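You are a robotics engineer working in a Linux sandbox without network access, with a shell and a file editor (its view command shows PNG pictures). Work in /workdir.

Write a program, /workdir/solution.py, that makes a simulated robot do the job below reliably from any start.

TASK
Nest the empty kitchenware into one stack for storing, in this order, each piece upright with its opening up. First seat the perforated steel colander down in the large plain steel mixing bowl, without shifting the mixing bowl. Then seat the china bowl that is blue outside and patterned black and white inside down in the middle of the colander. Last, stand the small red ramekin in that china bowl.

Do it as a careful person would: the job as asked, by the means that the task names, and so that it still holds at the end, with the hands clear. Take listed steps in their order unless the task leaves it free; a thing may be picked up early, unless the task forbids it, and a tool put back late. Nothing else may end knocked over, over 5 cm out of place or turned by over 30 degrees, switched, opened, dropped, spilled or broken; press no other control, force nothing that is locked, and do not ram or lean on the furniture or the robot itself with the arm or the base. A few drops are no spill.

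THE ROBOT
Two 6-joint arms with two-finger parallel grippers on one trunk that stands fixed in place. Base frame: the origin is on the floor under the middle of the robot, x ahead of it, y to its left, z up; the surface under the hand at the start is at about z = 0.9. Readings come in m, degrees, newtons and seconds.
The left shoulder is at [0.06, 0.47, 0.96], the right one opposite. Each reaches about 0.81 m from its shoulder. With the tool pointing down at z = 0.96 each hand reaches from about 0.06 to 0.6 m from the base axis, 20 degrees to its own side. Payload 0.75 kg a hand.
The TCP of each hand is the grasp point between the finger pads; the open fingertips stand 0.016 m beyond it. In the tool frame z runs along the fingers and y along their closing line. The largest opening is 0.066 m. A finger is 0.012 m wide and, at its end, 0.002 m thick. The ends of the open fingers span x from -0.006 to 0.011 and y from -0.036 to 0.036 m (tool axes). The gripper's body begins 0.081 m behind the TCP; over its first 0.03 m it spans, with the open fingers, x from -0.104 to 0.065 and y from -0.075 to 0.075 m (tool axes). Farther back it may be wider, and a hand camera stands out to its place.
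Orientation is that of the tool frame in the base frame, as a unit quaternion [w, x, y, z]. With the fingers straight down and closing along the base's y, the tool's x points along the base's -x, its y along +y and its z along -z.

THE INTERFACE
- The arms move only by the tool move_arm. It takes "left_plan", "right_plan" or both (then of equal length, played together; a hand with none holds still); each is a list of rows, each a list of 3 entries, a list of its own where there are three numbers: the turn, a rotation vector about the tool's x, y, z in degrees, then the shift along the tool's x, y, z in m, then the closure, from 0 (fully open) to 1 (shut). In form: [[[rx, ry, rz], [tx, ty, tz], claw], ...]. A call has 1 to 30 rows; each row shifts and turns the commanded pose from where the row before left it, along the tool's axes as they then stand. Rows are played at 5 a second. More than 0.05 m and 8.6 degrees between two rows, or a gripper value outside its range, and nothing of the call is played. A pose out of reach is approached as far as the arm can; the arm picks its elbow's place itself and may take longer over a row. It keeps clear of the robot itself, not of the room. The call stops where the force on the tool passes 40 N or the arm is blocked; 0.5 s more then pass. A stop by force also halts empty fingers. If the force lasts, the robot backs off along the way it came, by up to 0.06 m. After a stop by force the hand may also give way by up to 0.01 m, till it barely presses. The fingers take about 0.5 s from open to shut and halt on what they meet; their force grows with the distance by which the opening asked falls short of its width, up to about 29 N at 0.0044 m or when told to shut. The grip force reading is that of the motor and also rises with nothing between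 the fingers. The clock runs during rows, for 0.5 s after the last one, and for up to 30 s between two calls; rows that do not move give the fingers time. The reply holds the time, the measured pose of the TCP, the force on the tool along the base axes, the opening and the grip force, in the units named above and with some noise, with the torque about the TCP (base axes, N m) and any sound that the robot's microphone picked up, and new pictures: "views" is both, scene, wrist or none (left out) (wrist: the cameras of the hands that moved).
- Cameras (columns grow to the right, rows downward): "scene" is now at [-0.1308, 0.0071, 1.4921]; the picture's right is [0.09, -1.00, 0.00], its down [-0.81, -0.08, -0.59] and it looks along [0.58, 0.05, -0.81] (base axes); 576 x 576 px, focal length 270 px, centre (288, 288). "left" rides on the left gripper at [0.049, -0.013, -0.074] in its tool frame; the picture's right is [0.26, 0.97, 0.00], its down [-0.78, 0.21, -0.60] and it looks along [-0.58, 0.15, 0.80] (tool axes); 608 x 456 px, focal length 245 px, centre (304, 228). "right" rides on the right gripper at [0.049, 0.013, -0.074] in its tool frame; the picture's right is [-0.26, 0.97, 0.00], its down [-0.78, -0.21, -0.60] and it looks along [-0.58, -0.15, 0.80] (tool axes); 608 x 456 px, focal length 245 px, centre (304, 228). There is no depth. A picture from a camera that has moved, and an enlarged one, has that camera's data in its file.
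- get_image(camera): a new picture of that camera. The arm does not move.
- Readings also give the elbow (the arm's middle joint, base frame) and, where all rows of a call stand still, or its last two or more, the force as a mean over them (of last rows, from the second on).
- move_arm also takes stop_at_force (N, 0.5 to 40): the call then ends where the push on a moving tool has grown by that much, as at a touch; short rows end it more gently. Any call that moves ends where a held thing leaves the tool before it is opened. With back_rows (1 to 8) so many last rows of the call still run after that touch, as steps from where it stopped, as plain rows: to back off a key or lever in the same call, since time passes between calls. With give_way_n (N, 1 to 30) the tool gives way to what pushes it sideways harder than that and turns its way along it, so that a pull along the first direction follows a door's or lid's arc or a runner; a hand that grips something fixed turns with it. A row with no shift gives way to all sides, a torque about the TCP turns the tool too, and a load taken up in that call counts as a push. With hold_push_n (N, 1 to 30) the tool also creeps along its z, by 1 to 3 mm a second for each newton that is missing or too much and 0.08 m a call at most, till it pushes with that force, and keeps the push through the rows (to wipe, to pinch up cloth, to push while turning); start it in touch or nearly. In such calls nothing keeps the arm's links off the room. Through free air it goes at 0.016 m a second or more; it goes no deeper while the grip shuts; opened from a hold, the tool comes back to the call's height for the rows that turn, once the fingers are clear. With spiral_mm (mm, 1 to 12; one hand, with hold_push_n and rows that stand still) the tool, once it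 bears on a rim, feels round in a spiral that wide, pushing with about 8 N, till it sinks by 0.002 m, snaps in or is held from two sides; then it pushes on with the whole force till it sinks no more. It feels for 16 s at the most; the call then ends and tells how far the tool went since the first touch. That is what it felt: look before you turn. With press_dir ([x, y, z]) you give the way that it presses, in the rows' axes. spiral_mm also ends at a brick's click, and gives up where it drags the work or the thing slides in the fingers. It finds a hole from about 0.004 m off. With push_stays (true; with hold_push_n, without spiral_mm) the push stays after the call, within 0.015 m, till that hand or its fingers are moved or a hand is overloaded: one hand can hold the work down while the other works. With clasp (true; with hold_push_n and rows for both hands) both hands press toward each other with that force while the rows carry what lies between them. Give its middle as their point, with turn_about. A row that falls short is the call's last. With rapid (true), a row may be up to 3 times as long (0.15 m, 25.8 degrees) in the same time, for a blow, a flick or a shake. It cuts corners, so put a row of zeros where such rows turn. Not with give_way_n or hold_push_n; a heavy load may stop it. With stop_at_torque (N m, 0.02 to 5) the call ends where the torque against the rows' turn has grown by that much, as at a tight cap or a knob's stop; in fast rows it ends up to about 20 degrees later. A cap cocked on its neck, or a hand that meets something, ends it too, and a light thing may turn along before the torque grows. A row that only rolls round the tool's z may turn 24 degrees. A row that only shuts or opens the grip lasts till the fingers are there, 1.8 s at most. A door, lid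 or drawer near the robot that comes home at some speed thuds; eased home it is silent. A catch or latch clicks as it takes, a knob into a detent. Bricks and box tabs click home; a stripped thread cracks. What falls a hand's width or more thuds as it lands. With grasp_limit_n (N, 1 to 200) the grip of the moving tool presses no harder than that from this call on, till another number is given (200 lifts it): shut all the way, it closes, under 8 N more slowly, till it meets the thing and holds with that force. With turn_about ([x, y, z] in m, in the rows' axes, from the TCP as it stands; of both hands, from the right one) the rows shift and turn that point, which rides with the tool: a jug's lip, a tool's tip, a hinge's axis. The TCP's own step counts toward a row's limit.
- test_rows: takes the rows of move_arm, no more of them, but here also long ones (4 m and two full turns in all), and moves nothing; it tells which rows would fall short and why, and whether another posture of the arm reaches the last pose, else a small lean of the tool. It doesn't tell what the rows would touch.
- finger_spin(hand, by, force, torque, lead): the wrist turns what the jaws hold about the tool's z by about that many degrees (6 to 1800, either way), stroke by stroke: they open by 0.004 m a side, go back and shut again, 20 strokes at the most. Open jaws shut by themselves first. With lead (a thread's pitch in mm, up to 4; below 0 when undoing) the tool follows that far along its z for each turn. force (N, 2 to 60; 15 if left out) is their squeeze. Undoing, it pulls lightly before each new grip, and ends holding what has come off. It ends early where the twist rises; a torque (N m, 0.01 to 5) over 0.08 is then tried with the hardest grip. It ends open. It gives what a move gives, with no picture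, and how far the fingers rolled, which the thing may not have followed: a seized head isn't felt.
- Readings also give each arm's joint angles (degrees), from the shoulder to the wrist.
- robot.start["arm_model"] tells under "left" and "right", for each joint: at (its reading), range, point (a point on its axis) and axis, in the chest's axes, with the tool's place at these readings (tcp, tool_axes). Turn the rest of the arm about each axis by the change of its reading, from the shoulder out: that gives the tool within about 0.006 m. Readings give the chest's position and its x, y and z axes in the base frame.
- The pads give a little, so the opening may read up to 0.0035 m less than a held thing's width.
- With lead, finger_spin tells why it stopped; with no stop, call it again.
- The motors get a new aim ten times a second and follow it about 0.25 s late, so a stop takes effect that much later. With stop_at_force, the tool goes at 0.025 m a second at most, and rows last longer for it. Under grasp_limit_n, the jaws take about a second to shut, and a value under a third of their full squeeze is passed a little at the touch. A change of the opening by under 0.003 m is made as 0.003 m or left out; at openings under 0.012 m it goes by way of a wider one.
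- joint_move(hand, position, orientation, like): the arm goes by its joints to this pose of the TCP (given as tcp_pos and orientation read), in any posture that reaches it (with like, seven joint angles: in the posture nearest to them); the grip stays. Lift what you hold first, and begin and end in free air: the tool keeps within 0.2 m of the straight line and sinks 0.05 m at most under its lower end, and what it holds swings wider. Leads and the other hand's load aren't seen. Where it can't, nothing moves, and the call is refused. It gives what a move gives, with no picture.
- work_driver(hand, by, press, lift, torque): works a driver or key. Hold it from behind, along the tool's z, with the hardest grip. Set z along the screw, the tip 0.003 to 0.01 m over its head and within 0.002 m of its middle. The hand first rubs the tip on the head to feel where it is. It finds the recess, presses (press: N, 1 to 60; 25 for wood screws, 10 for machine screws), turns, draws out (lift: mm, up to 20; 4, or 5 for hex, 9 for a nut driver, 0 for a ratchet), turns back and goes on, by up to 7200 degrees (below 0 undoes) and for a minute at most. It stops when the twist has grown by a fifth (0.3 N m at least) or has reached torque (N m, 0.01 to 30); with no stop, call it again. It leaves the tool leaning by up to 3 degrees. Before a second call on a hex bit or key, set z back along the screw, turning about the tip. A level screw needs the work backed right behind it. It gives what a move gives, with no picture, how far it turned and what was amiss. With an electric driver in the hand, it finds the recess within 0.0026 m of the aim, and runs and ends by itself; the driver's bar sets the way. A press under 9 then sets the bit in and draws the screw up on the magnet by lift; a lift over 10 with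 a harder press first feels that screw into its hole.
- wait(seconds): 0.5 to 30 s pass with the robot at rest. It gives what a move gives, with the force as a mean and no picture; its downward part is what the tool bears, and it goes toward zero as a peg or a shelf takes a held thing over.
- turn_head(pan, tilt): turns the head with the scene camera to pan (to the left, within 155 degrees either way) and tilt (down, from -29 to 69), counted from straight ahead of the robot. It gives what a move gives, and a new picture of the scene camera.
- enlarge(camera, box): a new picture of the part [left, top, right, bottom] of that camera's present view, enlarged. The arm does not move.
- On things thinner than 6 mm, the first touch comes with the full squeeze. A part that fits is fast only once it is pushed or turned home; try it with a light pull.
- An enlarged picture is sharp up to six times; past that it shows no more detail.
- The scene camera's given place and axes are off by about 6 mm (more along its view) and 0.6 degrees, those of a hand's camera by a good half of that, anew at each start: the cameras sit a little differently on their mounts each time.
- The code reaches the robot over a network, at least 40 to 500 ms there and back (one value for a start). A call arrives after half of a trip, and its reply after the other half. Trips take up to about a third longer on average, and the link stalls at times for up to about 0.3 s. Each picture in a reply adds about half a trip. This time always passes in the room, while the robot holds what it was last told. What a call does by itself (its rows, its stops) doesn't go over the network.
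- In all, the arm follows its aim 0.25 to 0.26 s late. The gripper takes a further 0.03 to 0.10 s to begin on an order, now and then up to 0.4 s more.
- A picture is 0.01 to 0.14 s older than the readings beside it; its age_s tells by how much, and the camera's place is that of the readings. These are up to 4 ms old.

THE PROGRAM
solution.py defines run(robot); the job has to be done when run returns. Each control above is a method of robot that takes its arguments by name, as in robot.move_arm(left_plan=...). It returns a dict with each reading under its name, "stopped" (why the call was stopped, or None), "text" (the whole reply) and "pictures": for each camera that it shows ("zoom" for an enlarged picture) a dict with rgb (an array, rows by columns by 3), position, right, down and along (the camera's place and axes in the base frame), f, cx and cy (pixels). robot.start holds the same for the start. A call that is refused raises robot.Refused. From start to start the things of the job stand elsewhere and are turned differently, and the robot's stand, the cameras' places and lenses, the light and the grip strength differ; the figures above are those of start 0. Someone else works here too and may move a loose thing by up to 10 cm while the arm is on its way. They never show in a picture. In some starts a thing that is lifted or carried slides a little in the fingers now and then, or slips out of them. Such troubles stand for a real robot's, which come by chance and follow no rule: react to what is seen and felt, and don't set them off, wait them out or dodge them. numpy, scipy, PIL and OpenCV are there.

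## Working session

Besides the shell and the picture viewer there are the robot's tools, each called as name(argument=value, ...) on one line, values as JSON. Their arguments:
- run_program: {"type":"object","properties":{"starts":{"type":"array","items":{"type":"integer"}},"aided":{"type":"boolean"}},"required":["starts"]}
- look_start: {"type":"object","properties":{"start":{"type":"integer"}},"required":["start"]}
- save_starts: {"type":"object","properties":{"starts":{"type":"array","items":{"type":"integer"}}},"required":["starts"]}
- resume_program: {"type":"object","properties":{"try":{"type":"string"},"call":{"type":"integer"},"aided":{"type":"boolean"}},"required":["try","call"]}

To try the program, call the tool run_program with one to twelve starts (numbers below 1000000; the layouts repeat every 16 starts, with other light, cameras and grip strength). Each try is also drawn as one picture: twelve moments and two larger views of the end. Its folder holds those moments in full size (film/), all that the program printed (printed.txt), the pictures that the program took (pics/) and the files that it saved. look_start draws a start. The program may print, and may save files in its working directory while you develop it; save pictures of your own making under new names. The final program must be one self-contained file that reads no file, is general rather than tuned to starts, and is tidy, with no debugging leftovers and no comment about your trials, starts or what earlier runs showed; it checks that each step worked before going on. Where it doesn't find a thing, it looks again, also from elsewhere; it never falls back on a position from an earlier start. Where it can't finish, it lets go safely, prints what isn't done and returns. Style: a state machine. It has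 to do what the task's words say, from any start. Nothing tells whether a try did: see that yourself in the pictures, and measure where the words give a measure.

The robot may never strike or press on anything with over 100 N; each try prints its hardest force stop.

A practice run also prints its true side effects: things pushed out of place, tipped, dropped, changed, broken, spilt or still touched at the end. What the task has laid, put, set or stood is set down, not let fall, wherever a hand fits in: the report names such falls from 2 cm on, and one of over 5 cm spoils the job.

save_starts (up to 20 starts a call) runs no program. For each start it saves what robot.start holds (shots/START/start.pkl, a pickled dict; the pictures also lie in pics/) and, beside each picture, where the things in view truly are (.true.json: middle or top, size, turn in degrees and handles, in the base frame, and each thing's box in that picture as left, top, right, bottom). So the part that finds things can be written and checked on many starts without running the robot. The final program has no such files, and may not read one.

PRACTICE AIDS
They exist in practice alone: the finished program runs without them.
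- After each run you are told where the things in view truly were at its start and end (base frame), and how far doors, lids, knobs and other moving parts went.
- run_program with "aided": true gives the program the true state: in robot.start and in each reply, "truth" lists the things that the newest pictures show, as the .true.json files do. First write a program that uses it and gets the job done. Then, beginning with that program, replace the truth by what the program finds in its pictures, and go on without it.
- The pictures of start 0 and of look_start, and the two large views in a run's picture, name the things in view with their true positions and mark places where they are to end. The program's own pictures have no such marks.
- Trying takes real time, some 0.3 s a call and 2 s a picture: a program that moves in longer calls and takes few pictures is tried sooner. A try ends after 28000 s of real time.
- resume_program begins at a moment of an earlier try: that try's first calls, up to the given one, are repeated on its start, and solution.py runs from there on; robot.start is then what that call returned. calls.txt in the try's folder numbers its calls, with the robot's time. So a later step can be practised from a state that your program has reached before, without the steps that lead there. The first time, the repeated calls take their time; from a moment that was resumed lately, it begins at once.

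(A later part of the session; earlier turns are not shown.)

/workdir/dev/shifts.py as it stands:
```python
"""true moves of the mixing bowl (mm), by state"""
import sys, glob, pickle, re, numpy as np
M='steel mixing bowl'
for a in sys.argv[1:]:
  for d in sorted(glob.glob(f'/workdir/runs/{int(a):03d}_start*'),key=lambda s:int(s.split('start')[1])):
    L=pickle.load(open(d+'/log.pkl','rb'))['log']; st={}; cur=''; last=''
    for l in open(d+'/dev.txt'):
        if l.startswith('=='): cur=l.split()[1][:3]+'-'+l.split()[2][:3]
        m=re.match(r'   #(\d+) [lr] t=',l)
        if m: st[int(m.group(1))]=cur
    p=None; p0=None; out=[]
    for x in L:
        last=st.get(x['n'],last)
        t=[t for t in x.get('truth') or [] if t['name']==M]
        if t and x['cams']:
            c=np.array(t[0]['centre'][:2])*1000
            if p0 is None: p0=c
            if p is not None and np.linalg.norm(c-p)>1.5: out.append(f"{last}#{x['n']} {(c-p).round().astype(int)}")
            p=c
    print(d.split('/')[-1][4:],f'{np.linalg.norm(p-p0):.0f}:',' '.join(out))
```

run_program(starts=[38,34,46,17,19,21,24,25,26,27,29,54], aided=true)

```text
start 38: the program ran to its end; ended at 179 s after 121 calls; force stops 0; side effects: none; picture: runs/009_start38/film.png
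truly, at the start (base frame, m): colander middle [0.41, 0.18, 0.962], turned -90.0 degrees; steel mixing bowl middle [0.4, -0.1, 0.962], turned -90.0 degrees; serving bowl middle [0.368, -0.43, 0.937], turned 78.0 degrees; ramekin middle [0.668, -0.308, 0.923], turned -177.0 degrees; hot plate knob middle [0.57, 0.387, 0.942], turned to -90.0 degrees (shut -90.0, open 90.0); tea towel middle [0.365, 0.711, 0.903], its own corners [[0.265, 0.584, 0.901], [0.271, 0.584, 0.903], [0.27, 0.592, 0.904], [0.267, 0.595, 0.907]], 26% lying open; left table drawer middle [0.449, 0.49, 0.765], slid to 0.0 (shut 0.0, open 0.34); saucepan middle [0.664, 0.498, 1.032], turned 142.0 degrees; blender pulse button middle [0.603, -0.13, 0.949], slid to -0.0 (shut 0.0, open 0.003); blender lid middle [0.695, -0.099, 1.248], turned 89.0 degrees; clear filler cap middle [0.695, -0.098, 1.245], turned 89.0 degrees; blender jar middle [0.695, -0.111, 1.138], turned 89.0 degrees
truly, at the end (base frame, m): colander middle [0.401, -0.1, 0.974], turned -84.0 degrees; steel mixing bowl middle [0.401, -0.1, 0.962], turned -90.0 degrees; serving bowl middle [0.406, -0.1, 0.971], turned 83.0 degrees; ramekin middle [0.406, -0.1, 0.962], turned -123.0 degrees; pork rind middle [0.555, -0.575, 0.946], turned -73.0 degrees; hot plate knob middle [0.57, 0.387, 0.942], turned to -90.0 degrees (shut -90.0, open 90.0); tea towel middle [0.365, 0.711, 0.903], its own corners [[0.265, 0.584, 0.901], [0.271, 0.584, 0.903], [0.27, 0.592, 0.904], [0.267, 0.595, 0.907]], 26% lying open; pork rind middle [0.581, -0.576, 0.957], turned -104.0 degrees; pork rind middle [0.586, -0.53, 0.934], turned -150.0 degrees; pork rind middle [0.608, -0.517, 0.948], turned -142.0 degrees; pork rind middle [0.604, -0.542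, 0.945], turned -147.0 degrees; pork rind middle [0.604, -0.565, 0.933], turned -166.0 degrees; pork rind middle [0.587, -0.617, 0.931], turned -36.0 degrees; pork rind middle [0.621, -0.593, 0.958], turned 22.0 degrees; pork rind middle [0.6, -0.629, 0.95], turned -49.0 degrees; large glass bowl middle [0.615, -0.575, 0.938], turned -90.0 degrees
truly, parts that move: hot plate knob turns from -90 (shut) to 90 (open) degrees: -90 at the start, -90 to -90 on the way, -90 at the end; left table drawer slides from 0 (shut) to 340 (open) mm: 0 at the start, 0 to 0 on the way, 0 at the end; blender pulse button slides from 0 (shut) to 3 (open) mm: -0 at the start, -0 to -0 on the way, -0 at the end; blender speed dial turns from -60 (shut) to 60 (open) degrees: -60 at the start, -60 to -60 on the way, -60 at the end; middle table drawer slides from 0 (shut) to 340 (open) mm: 0 at the start, 0 to 0 on the way, 0 at the end; right table drawer slides from 0 (shut) to 340 (open) mm: 0 at the start, 0 to 0 on the way, 0 at the end
All pieces are nested.

start 34: the program ran to its end; ended at 186 s after 119 calls; force stops 0; side effects: none; picture: runs/009_start34/film.png
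truly, at the start (base frame, m): colander middle [0.46, 0.33, 0.962], turned -90.0 degrees; steel mixing bowl middle [0.45, 0.05, 0.962], turned -90.0 degrees; serving bowl middle [0.371, -0.272, 0.937], turned -124.0 degrees; ramekin middle [0.709, -0.175, 0.923], turned -62.0 degrees; pork rind middle [0.605, -0.425, 0.946], turned -72.0 degrees; pork rind middle [0.631, -0.426, 0.957], turned -104.0 degrees; hot plate knob middle [0.62, 0.537, 0.942], turned to -90.0 degrees (shut -90.0, open 90.0); pork rind middle [0.631, -0.435, 0.939], turned -68.0 degrees; pork rind middle [0.65, -0.479, 0.95], turned -49.0 degrees; pork rind middle [0.636, -0.38, 0.934], turned -150.0 degrees; pork rind middle [0.654, -0.391, 0.945], turned -147.0 degrees; pork rind middle [0.671, -0.443, 0.958], turned 22.0 degrees; pork rind middle [0.664, -0.458, 0.941], turned -25.0 degrees; pork rind middle [0.654, -0.414, 0.933], turned -166.0 degrees; pork rind middle [0.658, -0.367, 0.948], turned -142.0 degrees; pork rind middle [0.669, -0.43, 0.941], turned 174.0 degrees
truly, at the end (base frame, m): colander middle [0.45, 0.05, 0.974], turned -113.0 degrees; steel mixing bowl middle [0.45, 0.05, 0.962], turned -90.0 degrees; serving bowl middle [0.449, 0.05, 0.971], turned -131.0 degrees; ramekin middle [0.448, 0.05, 0.963], turned -30.0 degrees; pork rind middle [0.631, -0.426, 0.957], turned -104.0 degrees; hot plate knob middle [0.62, 0.537, 0.942], turned to -90.0 degrees (shut -90.0, open 90.0); pork rind middle [0.65, -0.479, 0.95], turned -49.0 degrees; pork rind middle [0.671, -0.443, 0.958], turned 22.0 degrees; large glass bowl middle [0.665, -0.425, 0.938], turned -90.0 degrees; pork rind middle [0.684, -0.478, 0.949], turned -23.0 degrees; right table drawer middle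 [0.499, -0.54, 0.765], slid to 0.0 (shut 0.0, open 0.34); pork rind middle [0.688, -0.404, 0.944], turned 141.0 degrees
truly, parts that move: hot plate knob turns from -90 (shut) to 90 (open) degrees: -90 at the start, -90 to -90 on the way, -90 at the end; blender speed dial turns from -60 (shut) to 60 (open) degrees: -60 at the start, -60 to -60 on the way, -60 at the end; left table drawer slides from 0 (shut) to 340 (open) mm: 0 at the start, 0 to 0 on the way, 0 at the end; middle table drawer slides from 0 (shut) to 340 (open) mm: 0 at the start, 0 to 0 on the way, 0 at the end; blender pulse button slides from 0 (shut) to 3 (open) mm: -0 at the start, -0 to -0 on the way, -0 at the end; right table drawer slides from 0 (shut) to 340 (open) mm: 0 at the start, 0 to 0 on the way, 0 at the end
china bowl: it does not show over the stack
china bowl: a move was stopped: stopped in row 1 (right hand): the held thing left the tool; the commanded pose is now the measured one
All pieces are nested.

start 46: the program ran to its end; ended at 199 s after 114 calls; force stops 0; side effects: none; picture: runs/009_start46/film.png
truly, at the start (base frame, m): colander middle [0.51, 0.28, 0.962], turned -90.0 degrees; steel mixing bowl middle [0.5, 0.0, 0.962], turned -90.0 degrees; serving bowl middle [0.444, -0.284, 0.937], turned 2.0 degrees; ramekin middle [0.647, -0.232, 0.923], turned -31.0 degrees; hot plate knob middle [0.67, 0.487, 0.942], turned to -90.0 degrees (shut -90.0, open 90.0); pork rind middle [0.681, -0.476, 0.957], turned -104.0 degrees; pork rind middle [0.681, -0.485, 0.939], turned -68.0 degrees
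truly, at the end (base frame, m): colander middle [0.497, 0.006, 0.974], turned -116.0 degrees; steel mixing bowl middle [0.497, 0.006, 0.962], turned -91.0 degrees; serving bowl middle [0.493, 0.004, 0.971], turned 7.0 degrees; ramekin middle [0.493, 0.003, 0.963], turned 16.0 degrees; hot plate knob middle [0.67, 0.487, 0.942], turned to -90.0 degrees (shut -90.0, open 90.0); pork rind middle [0.681, -0.476, 0.957], turned -104.0 degrees; pork rind middle [0.681, -0.485, 0.939], turned -68.0 degrees
truly, parts that move: hot plate knob turns from -90 (shut) to 90 (open) degrees: -90 at the start, -90 to -90 on the way, -90 at the end; left table drawer slides from 0 (shut) to 340 (open) mm: 0 at the start, 0 to 0 on the way, 0 at the end; blender speed dial turns from -60 (shut) to 60 (open) degrees: -60 at the start, -60 to -60 on the way, -60 at the end; middle table drawer slides from 0 (shut) to 340 (open) mm: 0 at the start, 0 to 0 on the way, 0 at the end; blender pulse button slides from 0 (shut) to 3 (open) mm: -0 at the start, -0 to -0 on the way, -0 at the end; right table drawer slides from 0 (shut) to 340 (open) mm: 0 at the start, 0 to 0 on the way, 0 at the end
All pieces are nested.

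start 17: the program ran to its end; ended at 230 s after 150 calls; force stops 0; side effects: colander tipped; colander is still touched; picture: runs/009_start17/film.png
truly, at the start (base frame, m): colander middle [0.41, 0.23, 0.962], turned -90.0 degrees; steel mixing bowl middle [0.33, -0.093, 0.962], turned -89.0 degrees; serving bowl middle [0.335, -0.44, 0.937], turned 129.0 degrees; ramekin middle [0.558, -0.306, 0.923], turned -91.0 degrees; hot plate knob middle [0.57, 0.437, 0.942], turned to -90.0 degrees (shut -90.0, open 90.0); tea towel middle [0.365, 0.761, 0.903], its own corners [[0.265, 0.634, 0.901], [0.271, 0.634, 0.903], [0.27, 0.642, 0.904], [0.267, 0.645, 0.907]], 26% lying open; left table drawer middle [0.449, 0.54, 0.765], slid to 0.0 (shut 0.0, open 0.34); saucepan middle [0.664, 0.548, 1.032], turned 142.0 degrees
truly, at the end (base frame, m): colander middle [0.149, 0.235, 0.919], turned -144.0 degrees; steel mixing bowl middle [0.33, -0.093, 0.962], turned -89.0 degrees; serving bowl middle [0.335, -0.44, 0.937], turned 129.0 degrees; ramekin middle [0.558, -0.306, 0.923], turned -91.0 degrees; pork rind middle [0.555, -0.525, 0.946], turned -73.0 degrees; hot plate knob middle [0.57, 0.437, 0.942], turned to -90.0 degrees (shut -90.0, open 90.0); pork rind middle [0.581, -0.526, 0.957], turned -104.0 degrees; pork rind middle [0.581, -0.535, 0.939], turned -68.0 degrees; pork rind middle [0.586, -0.48, 0.934], turned -150.0 degrees; pork rind middle [0.604, -0.492, 0.945], turned -147.0 degrees; pork rind middle [0.608, -0.467, 0.948], turned -142.0 degrees; pork rind middle [0.587, -0.567, 0.931], turned -36.0 degrees; pork rind middle [0.6, -0.579, 0.95], turned -49.0 degrees; pork rind middle [0.604, -0.515, 0.933],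 turned -166.0 degrees; tea towel middle [0.365, 0.761, 0.903], its own corners [[0.265, 0.634, 0.901], [0.271, 0.634, 0.903], [0.27, 0.642, 0.904], [0.267, 0.645, 0.907]], 26% lying open; pork rind middle [0.621, -0.543, 0.958], turned 22.0 degrees
truly, parts that move: hot plate knob turns from -90 (shut) to 90 (open) degrees: -90 at the start, -90 to -90 on the way, -90 at the end; left table drawer slides from 0 (shut) to 340 (open) mm: 0 at the start, 0 to 0 on the way, 0 at the end; blender speed dial turns from -60 (shut) to 60 (open) degrees: -60 at the start, -60 to -60 on the way, -60 at the end; middle table drawer slides from 0 (shut) to 340 (open) mm: 0 at the start, 0 to 0 on the way, 0 at the end
colander: a move was stopped: stopped in row 13 (left hand): the held thing left the tool; the commanded pose is now the measured one
colander: it is not where it was
colander: it is not where it was
colander: it is not where it was
colander: the fingers did not get round its rim
colander: it is not in the fingers
colander: it is not in the fingers
colander: it is not where it was
Not done: nesting the colander, the china bowl, the ramekin.

start 19: the program ran to its end; ended at 160 s after 127 calls; force stops 0; side effects: none; picture: runs/009_start19/film.png
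truly, at the start (base frame, m): colander middle [0.41, 0.23, 0.962], turned -90.0 degrees; steel mixing bowl middle [0.39, -0.089, 0.962], turned -87.0 degrees; serving bowl middle [0.337, -0.354, 0.937], turned 8.0 degrees; ramekin middle [0.607, -0.339, 0.923], turned -39.0 degrees; hot plate knob middle [0.57, 0.437, 0.942], turned to -90.0 degrees (shut -90.0, open 90.0); tea towel middle [0.365, 0.761, 0.903], its own corners [[0.265, 0.634, 0.901], [0.271, 0.634, 0.903], [0.27, 0.642, 0.904], [0.267, 0.645, 0.907]], 26% lying open; left table drawer middle [0.449, 0.54, 0.765], slid to 0.0 (shut 0.0, open 0.34); blender pulse button middle [0.603, -0.08, 0.949], slid to -0.0 (shut 0.0, open 0.003); saucepan middle [0.664, 0.548, 1.032], turned 142.0 degrees; blender lid middle [0.695, -0.049, 1.248], turned 89.0 degrees; clear filler cap middle [0.695, -0.048, 1.245], turned 89.0 degrees; blender speed dial middle [0.599, -0.034, 0.948], turned to -60.0 degrees (shut -60.0, open 60.0); blender jar middle [0.695, -0.061, 1.138], turned 89.0 degrees
truly, at the end (base frame, m): colander middle [0.385, -0.084, 0.974], turned -110.0 degrees; steel mixing bowl middle [0.385, -0.084, 0.962], turned -89.0 degrees; serving bowl middle [0.384, -0.082, 0.971], turned -8.0 degrees; ramekin middle [0.383, -0.082, 0.963], turned -8.0 degrees; pork rind middle [0.555, -0.525, 0.946], turned -72.0 degrees; pork rind middle [0.581, -0.526, 0.957], turned -104.0 degrees; hot plate knob middle [0.57, 0.437, 0.942], turned to -90.0 degrees (shut -90.0, open 90.0); pork rind middle [0.581, -0.535, 0.939], turned -68.0 degrees; pork rind middle [0.586, -0.48, 0.934], turned -150.0 degrees; pork rind middle [0.604, -0.491, 0.945], turned -147.0 degrees; pork rind middle [0.608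, -0.467, 0.948], turned -142.0 degrees; pork rind middle [0.587, -0.567, 0.931], turned -36.0 degrees; pork rind middle [0.6, -0.579, 0.95], turned -49.0 degrees; pork rind middle [0.604, -0.514, 0.933], turned -166.0 degrees; pork rind middle [0.621, -0.543, 0.958], turned 22.0 degrees; pork rind middle [0.614, -0.558, 0.941], turned -25.0 degrees
truly, parts that move: hot plate knob turns from -90 (shut) to 90 (open) degrees: -90 at the start, -90 to -90 on the way, -90 at the end; left table drawer slides from 0 (shut) to 340 (open) mm: 0 at the start, 0 to 0 on the way, 0 at the end; blender pulse button slides from 0 (shut) to 3 (open) mm: -0 at the start, -0 to -0 on the way, -0 at the end; blender speed dial turns from -60 (shut) to 60 (open) degrees: -60 at the start, -60 to -60 on the way, -60 at the end; middle table drawer slides from 0 (shut) to 340 (open) mm: 0 at the start, 0 to 0 on the way, 0 at the end; right table drawer slides from 0 (shut) to 340 (open) mm: 0 at the start, 0 to 0 on the way, 0 at the end
All pieces are nested.

start 21: the program ran to its end; ended at 180 s after 130 calls; force stops 0; side effects: none; picture: runs/009_start21/film.png
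truly, at the start (base frame, m): colander middle [0.41, 0.28, 0.962], turned -90.0 degrees; steel mixing bowl middle [0.4, 0.0, 0.962], turned -90.0 degrees; serving bowl middle [0.326, -0.28, 0.937], turned -119.0 degrees; ramekin middle [0.603, -0.296, 0.923], turned 146.0 degrees; hot plate knob middle [0.57, 0.487, 0.942], turned to -90.0 degrees (shut -90.0, open 90.0); tea towel middle [0.365, 0.811, 0.903], its own corners [[0.265, 0.684, 0.901], [0.271, 0.684, 0.903], [0.27, 0.692, 0.904], [0.267, 0.695, 0.907]], 26% lying open; left table drawer middle [0.449, 0.59, 0.765], slid to 0.0 (shut 0.0, open 0.34); blender pulse button middle [0.603, -0.03, 0.949], slid to -0.0 (shut 0.0, open 0.003); saucepan middle [0.664, 0.598, 1.032], turned 142.0 degrees; blender lid middle [0.695, 0.001, 1.248], turned 89.0 degrees; clear filler cap middle [0.695, 0.002, 1.245], turned 89.0 degrees
truly, at the end (base frame, m): colander middle [0.403, -0.001, 0.974], turned -104.0 degrees; steel mixing bowl middle [0.403, -0.001, 0.962], turned -90.0 degrees; serving bowl middle [0.404, 0.0, 0.971], turned -85.0 degrees; ramekin middle [0.404, 0.001, 0.963], turned 156.0 degrees; pork rind middle [0.555, -0.475, 0.946], turned -73.0 degrees; pork rind middle [0.581, -0.476, 0.957], turned -104.0 degrees; pork rind middle [0.567, -0.46, 0.932], turned -95.0 degrees; hot plate knob middle [0.57, 0.487, 0.942], turned to -90.0 degrees (shut -90.0, open 90.0); pork rind middle [0.581, -0.485, 0.939], turned -68.0 degrees; pork rind middle [0.586, -0.43, 0.934], turned -150.0 degrees; pork rind middle [0.587, -0.517, 0.931], turned -36.0 degrees; pork rind middle [0.6, -0.529, 0.95], turned -49.0 degrees; pork rind middle [0.604, -0.442, 0.945], turned -147.0 degrees; pork rind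 middle [0.608, -0.417, 0.948], turned -142.0 degrees; pork rind middle [0.604, -0.465, 0.933], turned -166.0 degrees; pork rind middle [0.621, -0.493, 0.958], turned 22.0 degrees
truly, parts that move: hot plate knob turns from -90 (shut) to 90 (open) degrees: -90 at the start, -90 to -90 on the way, -90 at the end; left table drawer slides from 0 (shut) to 340 (open) mm: 0 at the start, 0 to 0 on the way, 0 at the end; blender pulse button slides from 0 (shut) to 3 (open) mm: -0 at the start, -0 to -0 on the way, -0 at the end; right table drawer slides from 0 (shut) to 340 (open) mm: 0 at the start, 0 to 0 on the way, 0 at the end; blender speed dial turns from -60 (shut) to 60 (open) degrees: -60 at the start, -60 to -60 on the way, -60 at the end; middle table drawer slides from 0 (shut) to 340 (open) mm: 0 at the start, 0 to 0 on the way, 0 at the end
ramekin: a move was stopped: stopped in row 11 (right hand): the held thing left the tool; the commanded pose is now the measured one
All pieces are nested.

start 24: the program ran to its end; ended at 174 s after 109 calls; force stops 0; side effects: none; picture: runs/009_start24/film.png
truly, at the start (base frame, m): colander middle [0.41, 0.23, 0.962], turned -90.0 degrees; steel mixing bowl middle [0.4, -0.05, 0.962], turned -90.0 degrees; serving bowl middle [0.39, -0.369, 0.937], turned 27.0 degrees; ramekin middle [0.644, -0.27, 0.923], turned 148.0 degrees; hot plate knob middle [0.57, 0.437, 0.942], turned to -90.0 degrees (shut -90.0, open 90.0); tea towel middle [0.365, 0.761, 0.903], its own corners [[0.265, 0.634, 0.901], [0.271, 0.634, 0.903], [0.27, 0.642, 0.904], [0.267, 0.645, 0.907]], 26% lying open; left table drawer middle [0.449, 0.54, 0.765], slid to 0.0 (shut 0.0, open 0.34); saucepan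 middle [0.664, 0.548, 1.032], turned 142.0 degrees
truly, at the end (base frame, m): colander middle [0.399, -0.05, 0.974], turned -107.0 degrees; steel mixing bowl middle [0.399, -0.05, 0.962], turned -90.0 degrees; serving bowl middle [0.401, -0.047, 0.971], turned 71.0 degrees; ramekin middle [0.402, -0.047, 0.963], turned -150.0 degrees; pork rind middle [0.555, -0.525, 0.946], turned -72.0 degrees; pork rind middle [0.581, -0.526, 0.957], turned -104.0 degrees; hot plate knob middle [0.57, 0.437, 0.942], turned to -90.0 degrees (shut -90.0, open 90.0); pork rind middle [0.581, -0.535, 0.939], turned -68.0 degrees; pork rind middle [0.586, -0.48, 0.934], turned -150.0 degrees; pork rind middle [0.608, -0.467, 0.948], turned -142.0 degrees; pork rind middle [0.604, -0.491, 0.945], turned -147.0 degrees; pork rind middle [0.604, -0.514, 0.933], turned -166.0 degrees; pork rind middle [0.6, -0.579, 0.95], turned -49.0 degrees; pork rind middle [0.621, -0.543, 0.958], turned 22.0 degrees; pork rind middle [0.619, -0.53, 0.941], turned 174.0 degrees; large glass bowl middle [0.615, -0.525, 0.938], turned -90.0 degrees
truly, parts that move: hot plate knob turns from -90 (shut) to 90 (open) degrees: -90 at the start, -90 to -90 on the way, -90 at the end; left table drawer slides from 0 (shut) to 340 (open) mm: 0 at the start, 0 to 0 on the way, 0 at the end; blender speed dial turns from -60 (shut) to 60 (open) degrees: -60 at the start, -60 to -60 on the way, -60 at the end; middle table drawer slides from 0 (shut) to 340 (open) mm: 0 at the start, 0 to 0 on the way, 0 at the end; blender pulse button slides from 0 (shut) to 3 (open) mm: -0 at the start, -0 to -0 on the way, -0 at the end; right table drawer slides from 0 (shut) to 340 (open) mm: 0 at the start, 0 to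 0 on the way, 0 at the end
All pieces are nested.

start 25: the program ran to its end; ended at 182 s after 122 calls; force stops 0; side effects: none; picture: runs/009_start25/film.png
truly, at the start (base frame, m): colander middle [0.41, 0.28, 0.962], turned -90.0 degrees; steel mixing bowl middle [0.4, 0.0, 0.962], turned -90.0 degrees; serving bowl middle [0.331, -0.352, 0.937], turned -52.0 degrees; ramekin middle [0.652, -0.199, 0.923], turned 77.0 degrees; pork rind middle [0.555, -0.475, 0.946], turned -72.0 degrees; pork rind middle [0.581, -0.476, 0.957], turned -104.0 degrees; hot plate knob middle [0.57, 0.487, 0.942], turned to -90.0 degrees (shut -90.0, open 90.0); pork rind middle [0.581, -0.485, 0.939], turned -68.0 degrees; pork rind middle [0.586, -0.43, 0.934], turned -150.0 degrees; pork rind middle [0.587, -0.517, 0.931], turned -36.0 degrees; pork rind middle [0.6, -0.529, 0.95], turned -49.0 degrees; pork rind middle [0.604, -0.441, 0.945], turned -147.0 degrees; pork rind middle [0.608, -0.417, 0.948], turned -142.0 degrees; pork rind middle [0.604, -0.464, 0.933], turned -166.0 degrees; pork rind middle [0.621, -0.493, 0.958], turned 22.0 degrees; pork rind middle [0.614, -0.508, 0.941], turned -25.0 degrees
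truly, at the end (base frame, m): colander middle [0.4, 0.001, 0.974], turned -107.0 degrees; steel mixing bowl middle [0.4, 0.001, 0.962], turned -91.0 degrees; serving bowl middle [0.403, 0.004, 0.971], turned -42.0 degrees; ramekin middle [0.402, 0.004, 0.963], turned 91.0 degrees; pork rind middle [0.581, -0.476, 0.957], turned -104.0 degrees; hot plate knob middle [0.57, 0.487, 0.942], turned to -90.0 degrees (shut -90.0, open 90.0); pork rind middle [0.581, -0.485, 0.939], turned -68.0 degrees; pork rind middle [0.587, -0.517, 0.931], turned -36.0 degrees; pork rind middle [0.6, -0.529, 0.95], turned -49.0 degrees; pork rind middle [0.608, -0.417, 0.948], turned -142.0 degrees; pork rind middle [0.621, -0.493, 0.958], turned 22.0 degrees; pork rind middle [0.614, -0.508, 0.941], turned -25.0 degrees; pork rind middle [0.619, -0.48, 0.941], turned 174.0 degrees; large glass bowl middle [0.615, -0.475, 0.938], turned -90.0 degrees; pork rind middle [0.634, -0.528, 0.949], turned -23.0 degrees; pork rind middle [0.638, -0.454, 0.944], turned 141.0 degrees
truly, parts that move: hot plate knob turns from -90 (shut) to 90 (open) degrees: -90 at the start, -90 to -90 on the way, -90 at the end; left table drawer slides from 0 (shut) to 340 (open) mm: 0 at the start, 0 to 0 on the way, 0 at the end; blender speed dial turns from -60 (shut) to 60 (open) degrees: -60 at the start, -60 to -60 on the way, -60 at the end; middle table drawer slides from 0 (shut) to 340 (open) mm: 0 at the start, 0 to 0 on the way, 0 at the end; blender pulse button slides from 0 (shut) to 3 (open) mm: -0 at the start, -0 to -0 on the way, -0 at the end; right table drawer slides from 0 (shut) to 340 (open) mm: 0 at the start, 0 to 0 on the way, 0 at the end
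ramekin: it is not where it was
All pieces are nested.

start 26: the program ran to its end; ended at 179 s after 123 calls; force stops 0; side effects: none; picture: runs/009_start26/film.png
truly, at the start (base frame, m): colander middle [0.41, 0.23, 0.962], turned -90.0 degrees; steel mixing bowl middle [0.378, -0.082, 0.962], turned 1.0 degrees; serving bowl middle [0.326, -0.382, 0.937], turned 96.0 degrees; ramekin middle [0.643, -0.227, 0.923], turned 154.0 degrees; pork rind middle [0.555, -0.525, 0.946], turned -72.0 degrees; hot plate knob middle [0.57, 0.437, 0.942], turned to -90.0 degrees (shut -90.0, open 90.0); pork rind middle [0.581, -0.526, 0.957], turned -104.0 degrees; pork rind middle [0.581, -0.535, 0.939], turned -68.0 degrees; pork rind middle [0.586, -0.48, 0.934], turned -150.0 degrees; pork rind middle [0.608, -0.467, 0.948], turned -142.0 degrees; pork rind middle [0.604, -0.491, 0.945], turned -147.0 degrees; pork rind middle [0.587, -0.567, 0.931], turned -36.0 degrees; pork rind middle [0.604, -0.514, 0.933], turned -166.0 degrees; pork rind middle [0.6, -0.579, 0.95], turned -49.0 degrees; pork rind middle [0.621, -0.543, 0.958], turned 22.0 degrees; tea towel middle [0.365, 0.761, 0.903], its own corners [[0.265, 0.634, 0.901], [0.271, 0.634, 0.903], [0.27, 0.642, 0.904], [0.267, 0.645, 0.907]], 26% lying open
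truly, at the end (base frame, m): colander middle [0.377, -0.08, 0.974], turned -113.0 degrees; steel mixing bowl middle [0.377, -0.08, 0.962], turned 1.0 degrees; serving bowl middle [0.373, -0.077, 0.971], turned 172.0 degrees; ramekin middle [0.372, -0.078, 0.963], turned -126.0 degrees; pork rind middle [0.555, -0.525, 0.946], turned -72.0 degrees; pork rind middle [0.581, -0.526, 0.957], turned -104.0 degrees; hot plate knob middle [0.57, 0.437, 0.942], turned to -90.0 degrees (shut -90.0, open 90.0); pork rind middle [0.586, -0.48, 0.934], turned -150.0 degrees; pork rind middle [0.581, -0.535, 0.939], turned -68.0 degrees; pork rind middle [0.608, -0.467, 0.948], turned -142.0 degrees; pork rind middle [0.604, -0.491, 0.945], turned -147.0 degrees; pork rind middle [0.587, -0.567, 0.931], turned -36.0 degrees; pork rind middle [0.604, -0.514, 0.933], turned -166.0 degrees; pork rind middle [0.6, -0.579, 0.95], turned -49.0 degrees; pork rind middle [0.621, -0.543, 0.958], turned 22.0 degrees; pork rind middle [0.619, -0.53, 0.941], turned 174.0 degrees
truly, parts that move: hot plate knob turns from -90 (shut) to 90 (open) degrees: -90 at the start, -90 to -90 on the way, -90 at the end; left table drawer slides from 0 (shut) to 340 (open) mm: 0 at the start, 0 to 0 on the way, 0 at the end; blender speed dial turns from -60 (shut) to 60 (open) degrees: -60 at the start, -60 to -60 on the way, -60 at the end; middle table drawer slides from 0 (shut) to 340 (open) mm: 0 at the start, 0 to 0 on the way, 0 at the end; blender pulse button slides from 0 (shut) to 3 (open) mm: -0 at the start, -0 to -0 on the way, -0 at the end; right table drawer slides from 0 (shut) to 340 (open) mm: 0 at the start, 0 to 0 on the way, 0 at the end
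All pieces are nested.

start 27: the program ran to its end; ended at 208 s after 117 calls; force stops 0; side effects: none; picture: runs/009_start27/film.png
truly, at the start (base frame, m): colander middle [0.41, 0.28, 0.962], turned -90.0 degrees; steel mixing bowl middle [0.4, 0.0, 0.962], turned -90.0 degrees; serving bowl middle [0.362, -0.327, 0.937], turned 75.0 degrees; ramekin middle [0.614, -0.273, 0.923], turned -94.0 degrees; pork rind middle [0.555, -0.475, 0.946], turned -72.0 degrees; pork rind middle [0.581, -0.476, 0.957], turned -104.0 degrees; hot plate knob middle [0.57, 0.487, 0.942], turned to -90.0 degrees (shut -90.0, open 90.0); pork rind middle [0.567, -0.46, 0.932], turned -95.0 degrees; pork rind middle [0.581, -0.485, 0.939], turned -68.0 degrees; pork rind middle [0.586, -0.43, 0.934], turned -150.0 degrees; pork rind middle [0.587, -0.517, 0.931], turned -36.0 degrees; pork rind middle [0.6, -0.529, 0.95], turned -49.0 degrees; pork rind middle [0.604, -0.441, 0.945], turned -147.0 degrees; pork rind middle [0.608, -0.417, 0.948], turned -142.0 degrees; pork rind middle [0.604, -0.464, 0.933], turned -166.0 degrees; pork rind middle [0.621, -0.493, 0.958], turned 22.0 degrees
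truly, at the end (base frame, m): colander middle [0.401, -0.001, 0.974], turned -116.0 degrees; steel mixing bowl middle [0.401, -0.001, 0.962], turned -90.0 degrees; serving bowl middle [0.4, -0.001, 0.971], turned 69.0 degrees; ramekin middle [0.4, -0.001, 0.963], turned -105.0 degrees; pork rind middle [0.555, -0.475, 0.946], turned -72.0 degrees; pork rind middle [0.581, -0.476, 0.957], turned -104.0 degrees; hot plate knob middle [0.57, 0.487, 0.942], turned to -90.0 degrees (shut -90.0, open 90.0); pork rind middle [0.581, -0.485, 0.939], turned -68.0 degrees; pork rind middle [0.587, -0.517, 0.931], turned -36.0 degrees; pork rind middle [0.6, -0.529, 0.95], turned -49.0 degrees; pork rind middle [0.608, -0.417, 0.948], turned -142.0 degrees; pork rind middle [0.621, -0.493, 0.958], turned 22.0 degrees; pork rind middle [0.614, -0.508, 0.941], turned -25.0 degrees; pork rind middle [0.619, -0.48, 0.941], turned 174.0 degrees; large glass bowl middle [0.615, -0.475, 0.938], turned -90.0 degrees; pork rind middle [0.638, -0.454, 0.944], turned 141.0 degrees
truly, parts that move: hot plate knob turns from -90 (shut) to 90 (open) degrees: -90 at the start, -90 to -90 on the way, -90 at the end; left table drawer slides from 0 (shut) to 340 (open) mm: 0 at the start, 0 to 0 on the way, 0 at the end; blender speed dial turns from -60 (shut) to 60 (open) degrees: -60 at the start, -60 to -60 on the way, -60 at the end; middle table drawer slides from 0 (shut) to 340 (open) mm: 0 at the start, 0 to 0 on the way, 0 at the end; blender pulse button slides from 0 (shut) to 3 (open) mm: -0 at the start, -0 to -0 on the way, -0 at the end; right table drawer slides from 0 (shut) to 340 (open) mm: 0 at the start, 0 to 0 on the way, 0 at the end
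All pieces are nested.

start 29: the program ran to its end; ended at 226 s after 138 calls; force stops 0; side effects: none; picture: runs/009_start29/film.png
truly, at the start (base frame, m): colander middle [0.41, 0.28, 0.962], turned -90.0 degrees; steel mixing bowl middle [0.4, 0.0, 0.962], turned -90.0 degrees; serving bowl middle [0.379, -0.328, 0.937], turned 103.0 degrees; ramekin middle [0.568, -0.256, 0.923], turned -26.0 degrees; pork rind middle [0.555, -0.475, 0.946], turned -72.0 degrees; pork rind middle [0.581, -0.476, 0.957], turned -104.0 degrees; hot plate knob middle [0.57, 0.487, 0.942], turned to -90.0 degrees (shut -90.0, open 90.0); pork rind middle [0.567, -0.46, 0.932], turned -95.0 degrees; pork rind middle [0.581, -0.485, 0.939], turned -68.0 degrees; pork rind middle [0.586, -0.43, 0.934], turned -150.0 degrees; pork rind middle [0.587, -0.517, 0.931], turned -36.0 degrees; pork rind middle [0.6, -0.529, 0.95], turned -49.0 degrees; pork rind middle [0.604, -0.441, 0.945], turned -147.0 degrees; pork rind middle [0.608, -0.417, 0.948], turned -142.0 degrees; pork rind middle [0.604, -0.464, 0.933], turned -166.0 degrees; pork rind middle [0.621, -0.493, 0.958], turned 22.0 degrees
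truly, at the end (base frame, m): colander middle [0.401, -0.001, 0.974], turned -105.0 degrees; steel mixing bowl middle [0.4, 0.0, 0.962], turned -90.0 degrees; serving bowl middle [0.405, 0.001, 0.971], turned 44.0 degrees; ramekin middle [0.406, 0.001, 0.962], turned -9.0 degrees; pork rind middle [0.555, -0.475, 0.946], turned -72.0 degrees; pork rind middle [0.581, -0.476, 0.957], turned -104.0 degrees; pork rind middle [0.567, -0.46, 0.932], turned -95.0 degrees; pork rind middle [0.581, -0.485, 0.939], turned -68.0 degrees; hot plate knob middle [0.57, 0.487, 0.942], turned to -90.0 degrees (shut -90.0, open 90.0); pork rind middle [0.587, -0.517, 0.931], turned -36.0 degrees; pork rind middle [0.6, -0.529, 0.95], turned -49.0 degrees; pork rind middle [0.604, -0.441, 0.945], turned -147.0 degrees; pork rind middle [0.604, -0.464, 0.933], turned -166.0 degrees; pork rind middle [0.621, -0.493, 0.958], turned 22.0 degrees; pork rind middle [0.614, -0.508, 0.941], turned -25.0 degrees; pork rind middle [0.619, -0.48, 0.941], turned 174.0 degrees
truly, parts that move: hot plate knob turns from -90 (shut) to 90 (open) degrees: -90 at the start, -90 to -90 on the way, -90 at the end; left table drawer slides from 0 (shut) to 340 (open) mm: 0 at the start, 0 to 0 on the way, 0 at the end; blender speed dial turns from -60 (shut) to 60 (open) degrees: -60 at the start, -60 to -60 on the way, -60 at the end; middle table drawer slides from 0 (shut) to 340 (open) mm: 0 at the start, 0 to 0 on the way, 0 at the end; blender pulse button slides from 0 (shut) to 3 (open) mm: -0 at the start, -0 to -0 on the way, -0 at the end; right table drawer slides from 0 (shut) to 340 (open) mm: 0 at the start, 0 to 0 on the way, 0 at the end
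china bowl: a move was stopped: stopped in row 13 (right hand): the held thing left the tool; the commanded pose is now the measured one
ramekin: a move was stopped: stopped in row 8 (right hand): the held thing left the tool; the commanded pose is now the measured one
All pieces are nested.

start 54: the program ran to its end; ended at 198 s after 138 calls; force stops 0; side effects: none; picture: runs/009_start54/film.png
truly, at the start (base frame, m): colander middle [0.41, 0.18, 0.962], turned -90.0 degrees; steel mixing bowl middle [0.4, -0.1, 0.962], turned -90.0 degrees; serving bowl middle [0.368, -0.43, 0.937], turned 78.0 degrees; ramekin middle [0.668, -0.308, 0.923], turned -177.0 degrees; hot plate knob middle [0.57, 0.387, 0.942], turned to -90.0 degrees (shut -90.0, open 90.0); tea towel middle [0.365, 0.711, 0.903], its own corners [[0.265, 0.584, 0.901], [0.271, 0.584, 0.903], [0.27, 0.592, 0.904], [0.267, 0.595, 0.907]], 26% lying open; left table drawer middle [0.449, 0.49, 0.765], slid to 0.0 (shut 0.0, open 0.34); blender pulse button middle [0.603, -0.13, 0.949], slid to -0.0 (shut 0.0, open 0.003); saucepan middle [0.664, 0.498, 1.032], turned 142.0 degrees; blender lid middle [0.695, -0.099, 1.248], turned 89.0 degrees; clear filler cap middle [0.695, -0.098, 1.245], turned 89.0 degrees; blender speed dial middle [0.599, -0.084, 0.948], turned to -60.0 degrees (shut -60.0, open 60.0); blender jar middle [0.695, -0.111, 1.138], turned 89.0 degrees
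truly, at the end (base frame, m): colander middle [0.398, -0.102, 0.974], turned -80.0 degrees; steel mixing bowl middle [0.398, -0.101, 0.962], turned -92.0 degrees; serving bowl middle [0.392, -0.103, 0.971], turned 100.0 degrees; ramekin middle [0.393, -0.102, 0.962], turned -158.0 degrees; hot plate knob middle [0.57, 0.387, 0.942], turned to -90.0 degrees (shut -90.0, open 90.0); tea towel middle [0.365, 0.711, 0.903], its own corners [[0.265, 0.584, 0.901], [0.271, 0.584, 0.903], [0.27, 0.592, 0.904], [0.267, 0.595, 0.907]], 26% lying open; pork rind middle [0.581, -0.576, 0.957], turned -104.0 degrees; pork rind middle [0.608, -0.517, 0.948], turned -142.0 degrees; pork rind middle [0.604, -0.541, 0.945], turned -147.0 degrees; pork rind middle [0.604, -0.564, 0.933], turned -166.0 degrees; pork rind middle [0.587, -0.617, 0.931], turned -36.0 degrees; pork rind middle [0.621, -0.593, 0.958], turned 22.0 degrees; pork rind middle [0.6, -0.629, 0.95], turned -49.0 degrees; large glass bowl middle [0.615, -0.575, 0.938], turned -90.0 degrees; pork rind middle [0.619, -0.58, 0.941], turned 174.0 degrees; pork rind middle [0.638, -0.522, 0.939], turned 154.0 degrees
truly, parts that move: hot plate knob turns from -90 (shut) to 90 (open) degrees: -90 at the start, -90 to -90 on the way, -90 at the end; left table drawer slides from 0 (shut) to 340 (open) mm: 0 at the start, 0 to 0 on the way, 0 at the end; blender pulse button slides from 0 (shut) to 3 (open) mm: -0 at the start, -0 to -0 on the way, -0 at the end; blender speed dial turns from -60 (shut) to 60 (open) degrees: -60 at the start, -60 to -60 on the way, -60 at the end; middle table drawer slides from 0 (shut) to 340 (open) mm: 0 at the start, 0 to 0 on the way, 0 at the end; right table drawer slides from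 0 (shut) to 340 (open) mm: 0 at the start, 0 to 0 on the way, 0 at the end
china bowl: it is not in the fingers
All pieces are nested.
```

```bash
cd /workdir/dev; python3 summ.py 9 | cut -c1-150; python3 shifts.py 9; grep -v "fit mix" ../runs/009_start17/dev.txt | cut -c1-190 | sed -n '8,62p'
```

```text
17(1) t=230 F=38 |  || 375/919/53 700/937/0 260/923/0
       colander: a move was stopped: stopped in row 13 (left hand): the held thing left the tool; the commanded pose is now the measured one
       colander: it is not where it was
       colander: it is not where it was
       colander: it is not where it was
       colander: the fingers did not get round its rim
       colander: it is not in the fingers
       colander: it is not in the fingers
       colander: it is not where it was
       Not done: nesting the colander, the china bowl, the ramekin.
19(3) t=160 F=27 | col drop 4 t3>3 m8 | ser drop 12 t9>1 m7 | ram drop 3 t0>1 m7 || 0/974/1 2/971/1 1/963/1
21(5) t=180 F=35 | col drop 20 t5>3 m2 | ser drop 11 t7>2 m3 | ram drop 7 t1>2 m3 || 0/974/2 1/971/2 1/963/2
       ramekin: a move was stopped: stopped in row 11 (right hand): the held thing left the tool; the commanded pose is now the measured one
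24(8) t=174 F=31 | col drop 14 t3>3 m1 | ser drop 17 t9>3 m1 | ram drop 8 t0>3 m1 || 0/974/3 4/971/3 1/963/3
25(9) t=182 F=31 | col drop 3 t6>3 m0 | ser drop 9 t7>3 m1 | ram drop 2 t5>3 m1 || 0/974/3 4/971/3 1/963/3
       ramekin: it is not where it was
26(10) t=179 F=32 | col drop 5 t4>3 m2 | ser drop 6 t5>1 m2 | ram drop 3 t5>1 m2 || 0/974/1 5/971/1 1/963/1
27(11) t=207 F=29 | col drop 6 t6>3 m1 | ser drop 13 t11>3 m1 | ram drop 15 t11>3 m1 || 0/974/3 1/971/3 0/963/3
29(13) t=226 F=34 | col drop 14 t6>3 m0 | ser drop 11 t12>3 m0 | ram drop 3 t2>3 m0 || 1/974/3 4/971/3 1/962/3
       china bowl: a move was stopped: stopped in row 13 (right hand): the held thing left the tool; the commanded pose is now the measured one
       ramekin: a move was stopped: stopped in row 8 (right hand): the held thing left the tool; the commanded pose is now the measured one
34(2) t=186 F=32 | col drop 4 t4>3 m0 | ram drop 12 t8>1 m0 || 0/974/1 1/971/1 1/963/1
       china bowl: it does not show over the stack
       china bowl: a move was stopped: stopped in row 1 (right hand): the held thing left the tool; the commanded pose is now the measured one
38(6) t=179 F=28 | col drop 8 t4>3 m1 | ser drop 6 t9>3 m1 | ram drop 6 t6>3 m1 || 0/974/3 5/971/3 0/962/3
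46(14) t=199 F=36 | col drop 5 t4>3 m6 | ser drop 14 t11>1 m7 | ram drop 10 t5>1 m7 || 0/974/1 4/971/1 1/963/1
54(6) t=198 F=32 | col drop 3 t4>3 m3 | ser drop 14 t8>3 m2 | ram drop 5 t4>3 m2 || 1/974/3 6/971/3 1/962/3
       china bowl: it is not in the fingers
start17 0: 
start19 7: rel-col#39 [-6  5] low-chi#70 [2 0]
start21 3: rel-col#39 [ 1 -2]
start24 1: 
start25 1: low-col#30 [ 1 -4] rel-col#36 [-1  4] low-chi#64 [1 2]
start26 2: rel-col#41 [-1  3]
start27 1: 
start29 0: 
start34 0: 
start38 1: 
start46 7: rel-col#38 [-5  4] low-chi#69 [2 2]
start54 2: low-col#33 [ 2 -4] rel-col#39 [-4  2]
      plan_pinch right -126 [r 112 d 24 [35.  9.]] gap 0.046 cost 37.8
== sight_stack colander t=5.9
   #9 r t=11.7 p=[ 215.1 -252.8 1293.4] lag=[-0.6 -2.3  1.2] F=18 gap=66.0 over=-23 
== approach colander t=11.7
   #12 l t=15.2 p=[ 300.8  298.2 1085.6] lag=[ 0.2 -0.1  1.8] F=9 gap=46.0 over=-186 
== close_in colander t=15.2
   #13 fit col l s=0.75 move=[ 2.  15.1 -7.9] axis=[-1.  -2.8] err=[-1.7 11.8 -7.3] true=[410. 230. 962.] tilt 0
   #14 l t=17.6 p=[ 315.5  304.4 1018.9] lag=[ 0.7 -0.3  4.3] F=8 gap=46.0 over=-230 
   #15 l t=19.0 p=[ 315.5  304.4 1008. ] lag=[-0.6  0.2  3.6] F=8 gap=46.0 over=-235 
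== grasp colander t=19.0
   #16 l t=21.0 p=[ 316.9  303.1 1007.9] lag=[ 0.8 -1.1  3.5] F=4 gap=3.6 over=-235 
== lift colander t=21.0
   #17 l t=24.6 p=[ 316.1  305.7 1165.5] lag=[-2.   0.5 -6.5] F=4 gap=0.0 over=-108 stopped in row 13 (left hand): the held thing left the tool; the commanded pose is now the measured one
colander: a move was stopped: stopped in row 13 (left hand): the held thing left the tool; the commanded pose is now the measured one
== recover colander t=24.6
   #18 l t=26.4 p=[ 316.4  306.1 1165.5] lag=[0.3 0.4 0. ] F=2 gap=34.1 over=-114 
   #19 l t=29.0 p=[ 304.7  469.9 1156.9] lag=[ 4.6 -0.1 -3. ] F=11 gap=34.1 over=-123 
   #20 r t=31.8 p=[ 297.3 -472.5 1163.5] lag=[-2.6 -2.5  3.6] F=7 gap=66.0 over=-123 
== locate colander t=31.8
   #22 fit col s s=0.47 move=[ 4.5  1.1 -6.8] axis=[-1.1 -5. ] err=[ 496.7 -875.5   36.9] true=[149. 237. 919.] tilt 53
      find_handles 111 0.22
   #23 fit col s s=0.31 FAIL move=[-1.   1.2  4.8] axis=[ 5.9 -0.8] err=[463.6 230.1  48.7] true=[149. 237. 919.] tilt 53
   #24 fit col s s=0.38 move=[-18.9  26.1 -12.6] axis=[2.3 3. ] err=[429.6 390.8  31.1] true=[149. 237. 919.] tilt 53
      find_handles 27 0.29
   #26 fit col s s=0.47 move=[ 2.8  5.4 -6.1] axis=[ 0.6 -4.1] err=[ 493.1 -877.1   37.6] true=[149. 237. 919.] tilt 53
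      find_handles 112 0.25
   #27 fit col s s=0.31 FAIL move=[6.7 7.3 3.2] axis=[5.2 1.9] err=[477.  233.2  47. ] true=[149. 237. 919.] tilt 53
   #28 fit col s s=0.49 move=[-0.5  1.4  0.2] axis=[ 2.2 -0.5] err=[663.1 314.9  43.7] true=[149. 237. 919.] tilt 53
      find_handles 102 0.63
      plan_pinch left -149 [r 112 d 23 [ 23. -27.]] gap 0.046 cost 29.2
== sight_stack colander t=35.6
   #31 r t=42.2 p=[ 213.7 -254.9 1294.1] lag=[-2.1 -4.4  1.9] F=19 gap=66.0 over=-23 
== approach colander t=42.2
   #34 l t=47.6 p=[ 676.7  509.8 1074.3] lag=[-1.4  1.7  3. ] F=29 gap=45.6 over=-11 
== close_in colander t=47.6
   #35 fit col l s=0.31 FAIL move=[ -6.1 -13.8 -13.2] axis=[3.6 6.3] err=[655.8 294.   30.8] true=[149. 237. 919.] tilt 53
colander: it is not where it was
== recover colander t=47.6
   #36 l t=50.0 p=[ 661.2  516.6 1084.6] lag=[  6.    0.8 -24.5] F=16 gap=46.0 over=-11 
   #37 l t=51.2 p=[ 658.9  518.9 1103.8] lag=[  6.    1.5 -21.7] F=33 gap=46.0 over=-18 
   #38 l t=55.8 p=[ 305.7  471.2 1157.2] lag=[ 5.6  1.2 -2.7] F=15 gap=46.0 over=-123 
   #39 r t=58.6 p=[ 297.5 -471.8 1163.8] lag=[-2.4 -1.8  3.9] F=6 gap=66.0 over=-123 
== locate colander t=58.6
   #41 fit col s s=0.47 move=[10.6  9.9 -7.5] axis=[-1.2 -4.9] err=[ 497.9 -876.7   36.2] true=[149. 237. 919.] tilt 53
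      find_handles 92 0.26
   #42 fit col s s=0.27 FAIL move=[ 1.9 -1.9 -7. ] axis=[0.8 2.7] err=[472.  228.1  36.6] true=[149. 237. 919.] tilt 53
   #43 fit col s s=0.30 FAIL move=[-0.5 19.2  3.9] axis=[4.3 2.4] err=[440.9 344.6  47.7] true=[149. 237. 919.] tilt 53
   #45 fit col s s=0.46 move=[13.1  1.2 -8.2] axis=[ 2.6 -2.7] err=[ 501.3 -882.9   35.4] true=[149. 237. 919.] tilt 53
      find_handles 94 0.24
   #46 fit col s s=0.52 move=[ 0.2  0.6 -0.9] axis=[2.4 0.1] err=[658.5 313.4  42.6] true=[149. 237. 919.] tilt 53
      find_handles 105 0.62
      plan_pinch left -149 [r 112 d 23 [ 23. -27.]] gap 0.046 cost 27.3
== sight_stack colander t=62.5
   #49 r t=68.8 p=[ 213.6 -255.3 1294.8] lag=[-2.2 -4.8  2.6] F=19 gap=66.0 over=-23 
== approach colander t=68.8
```

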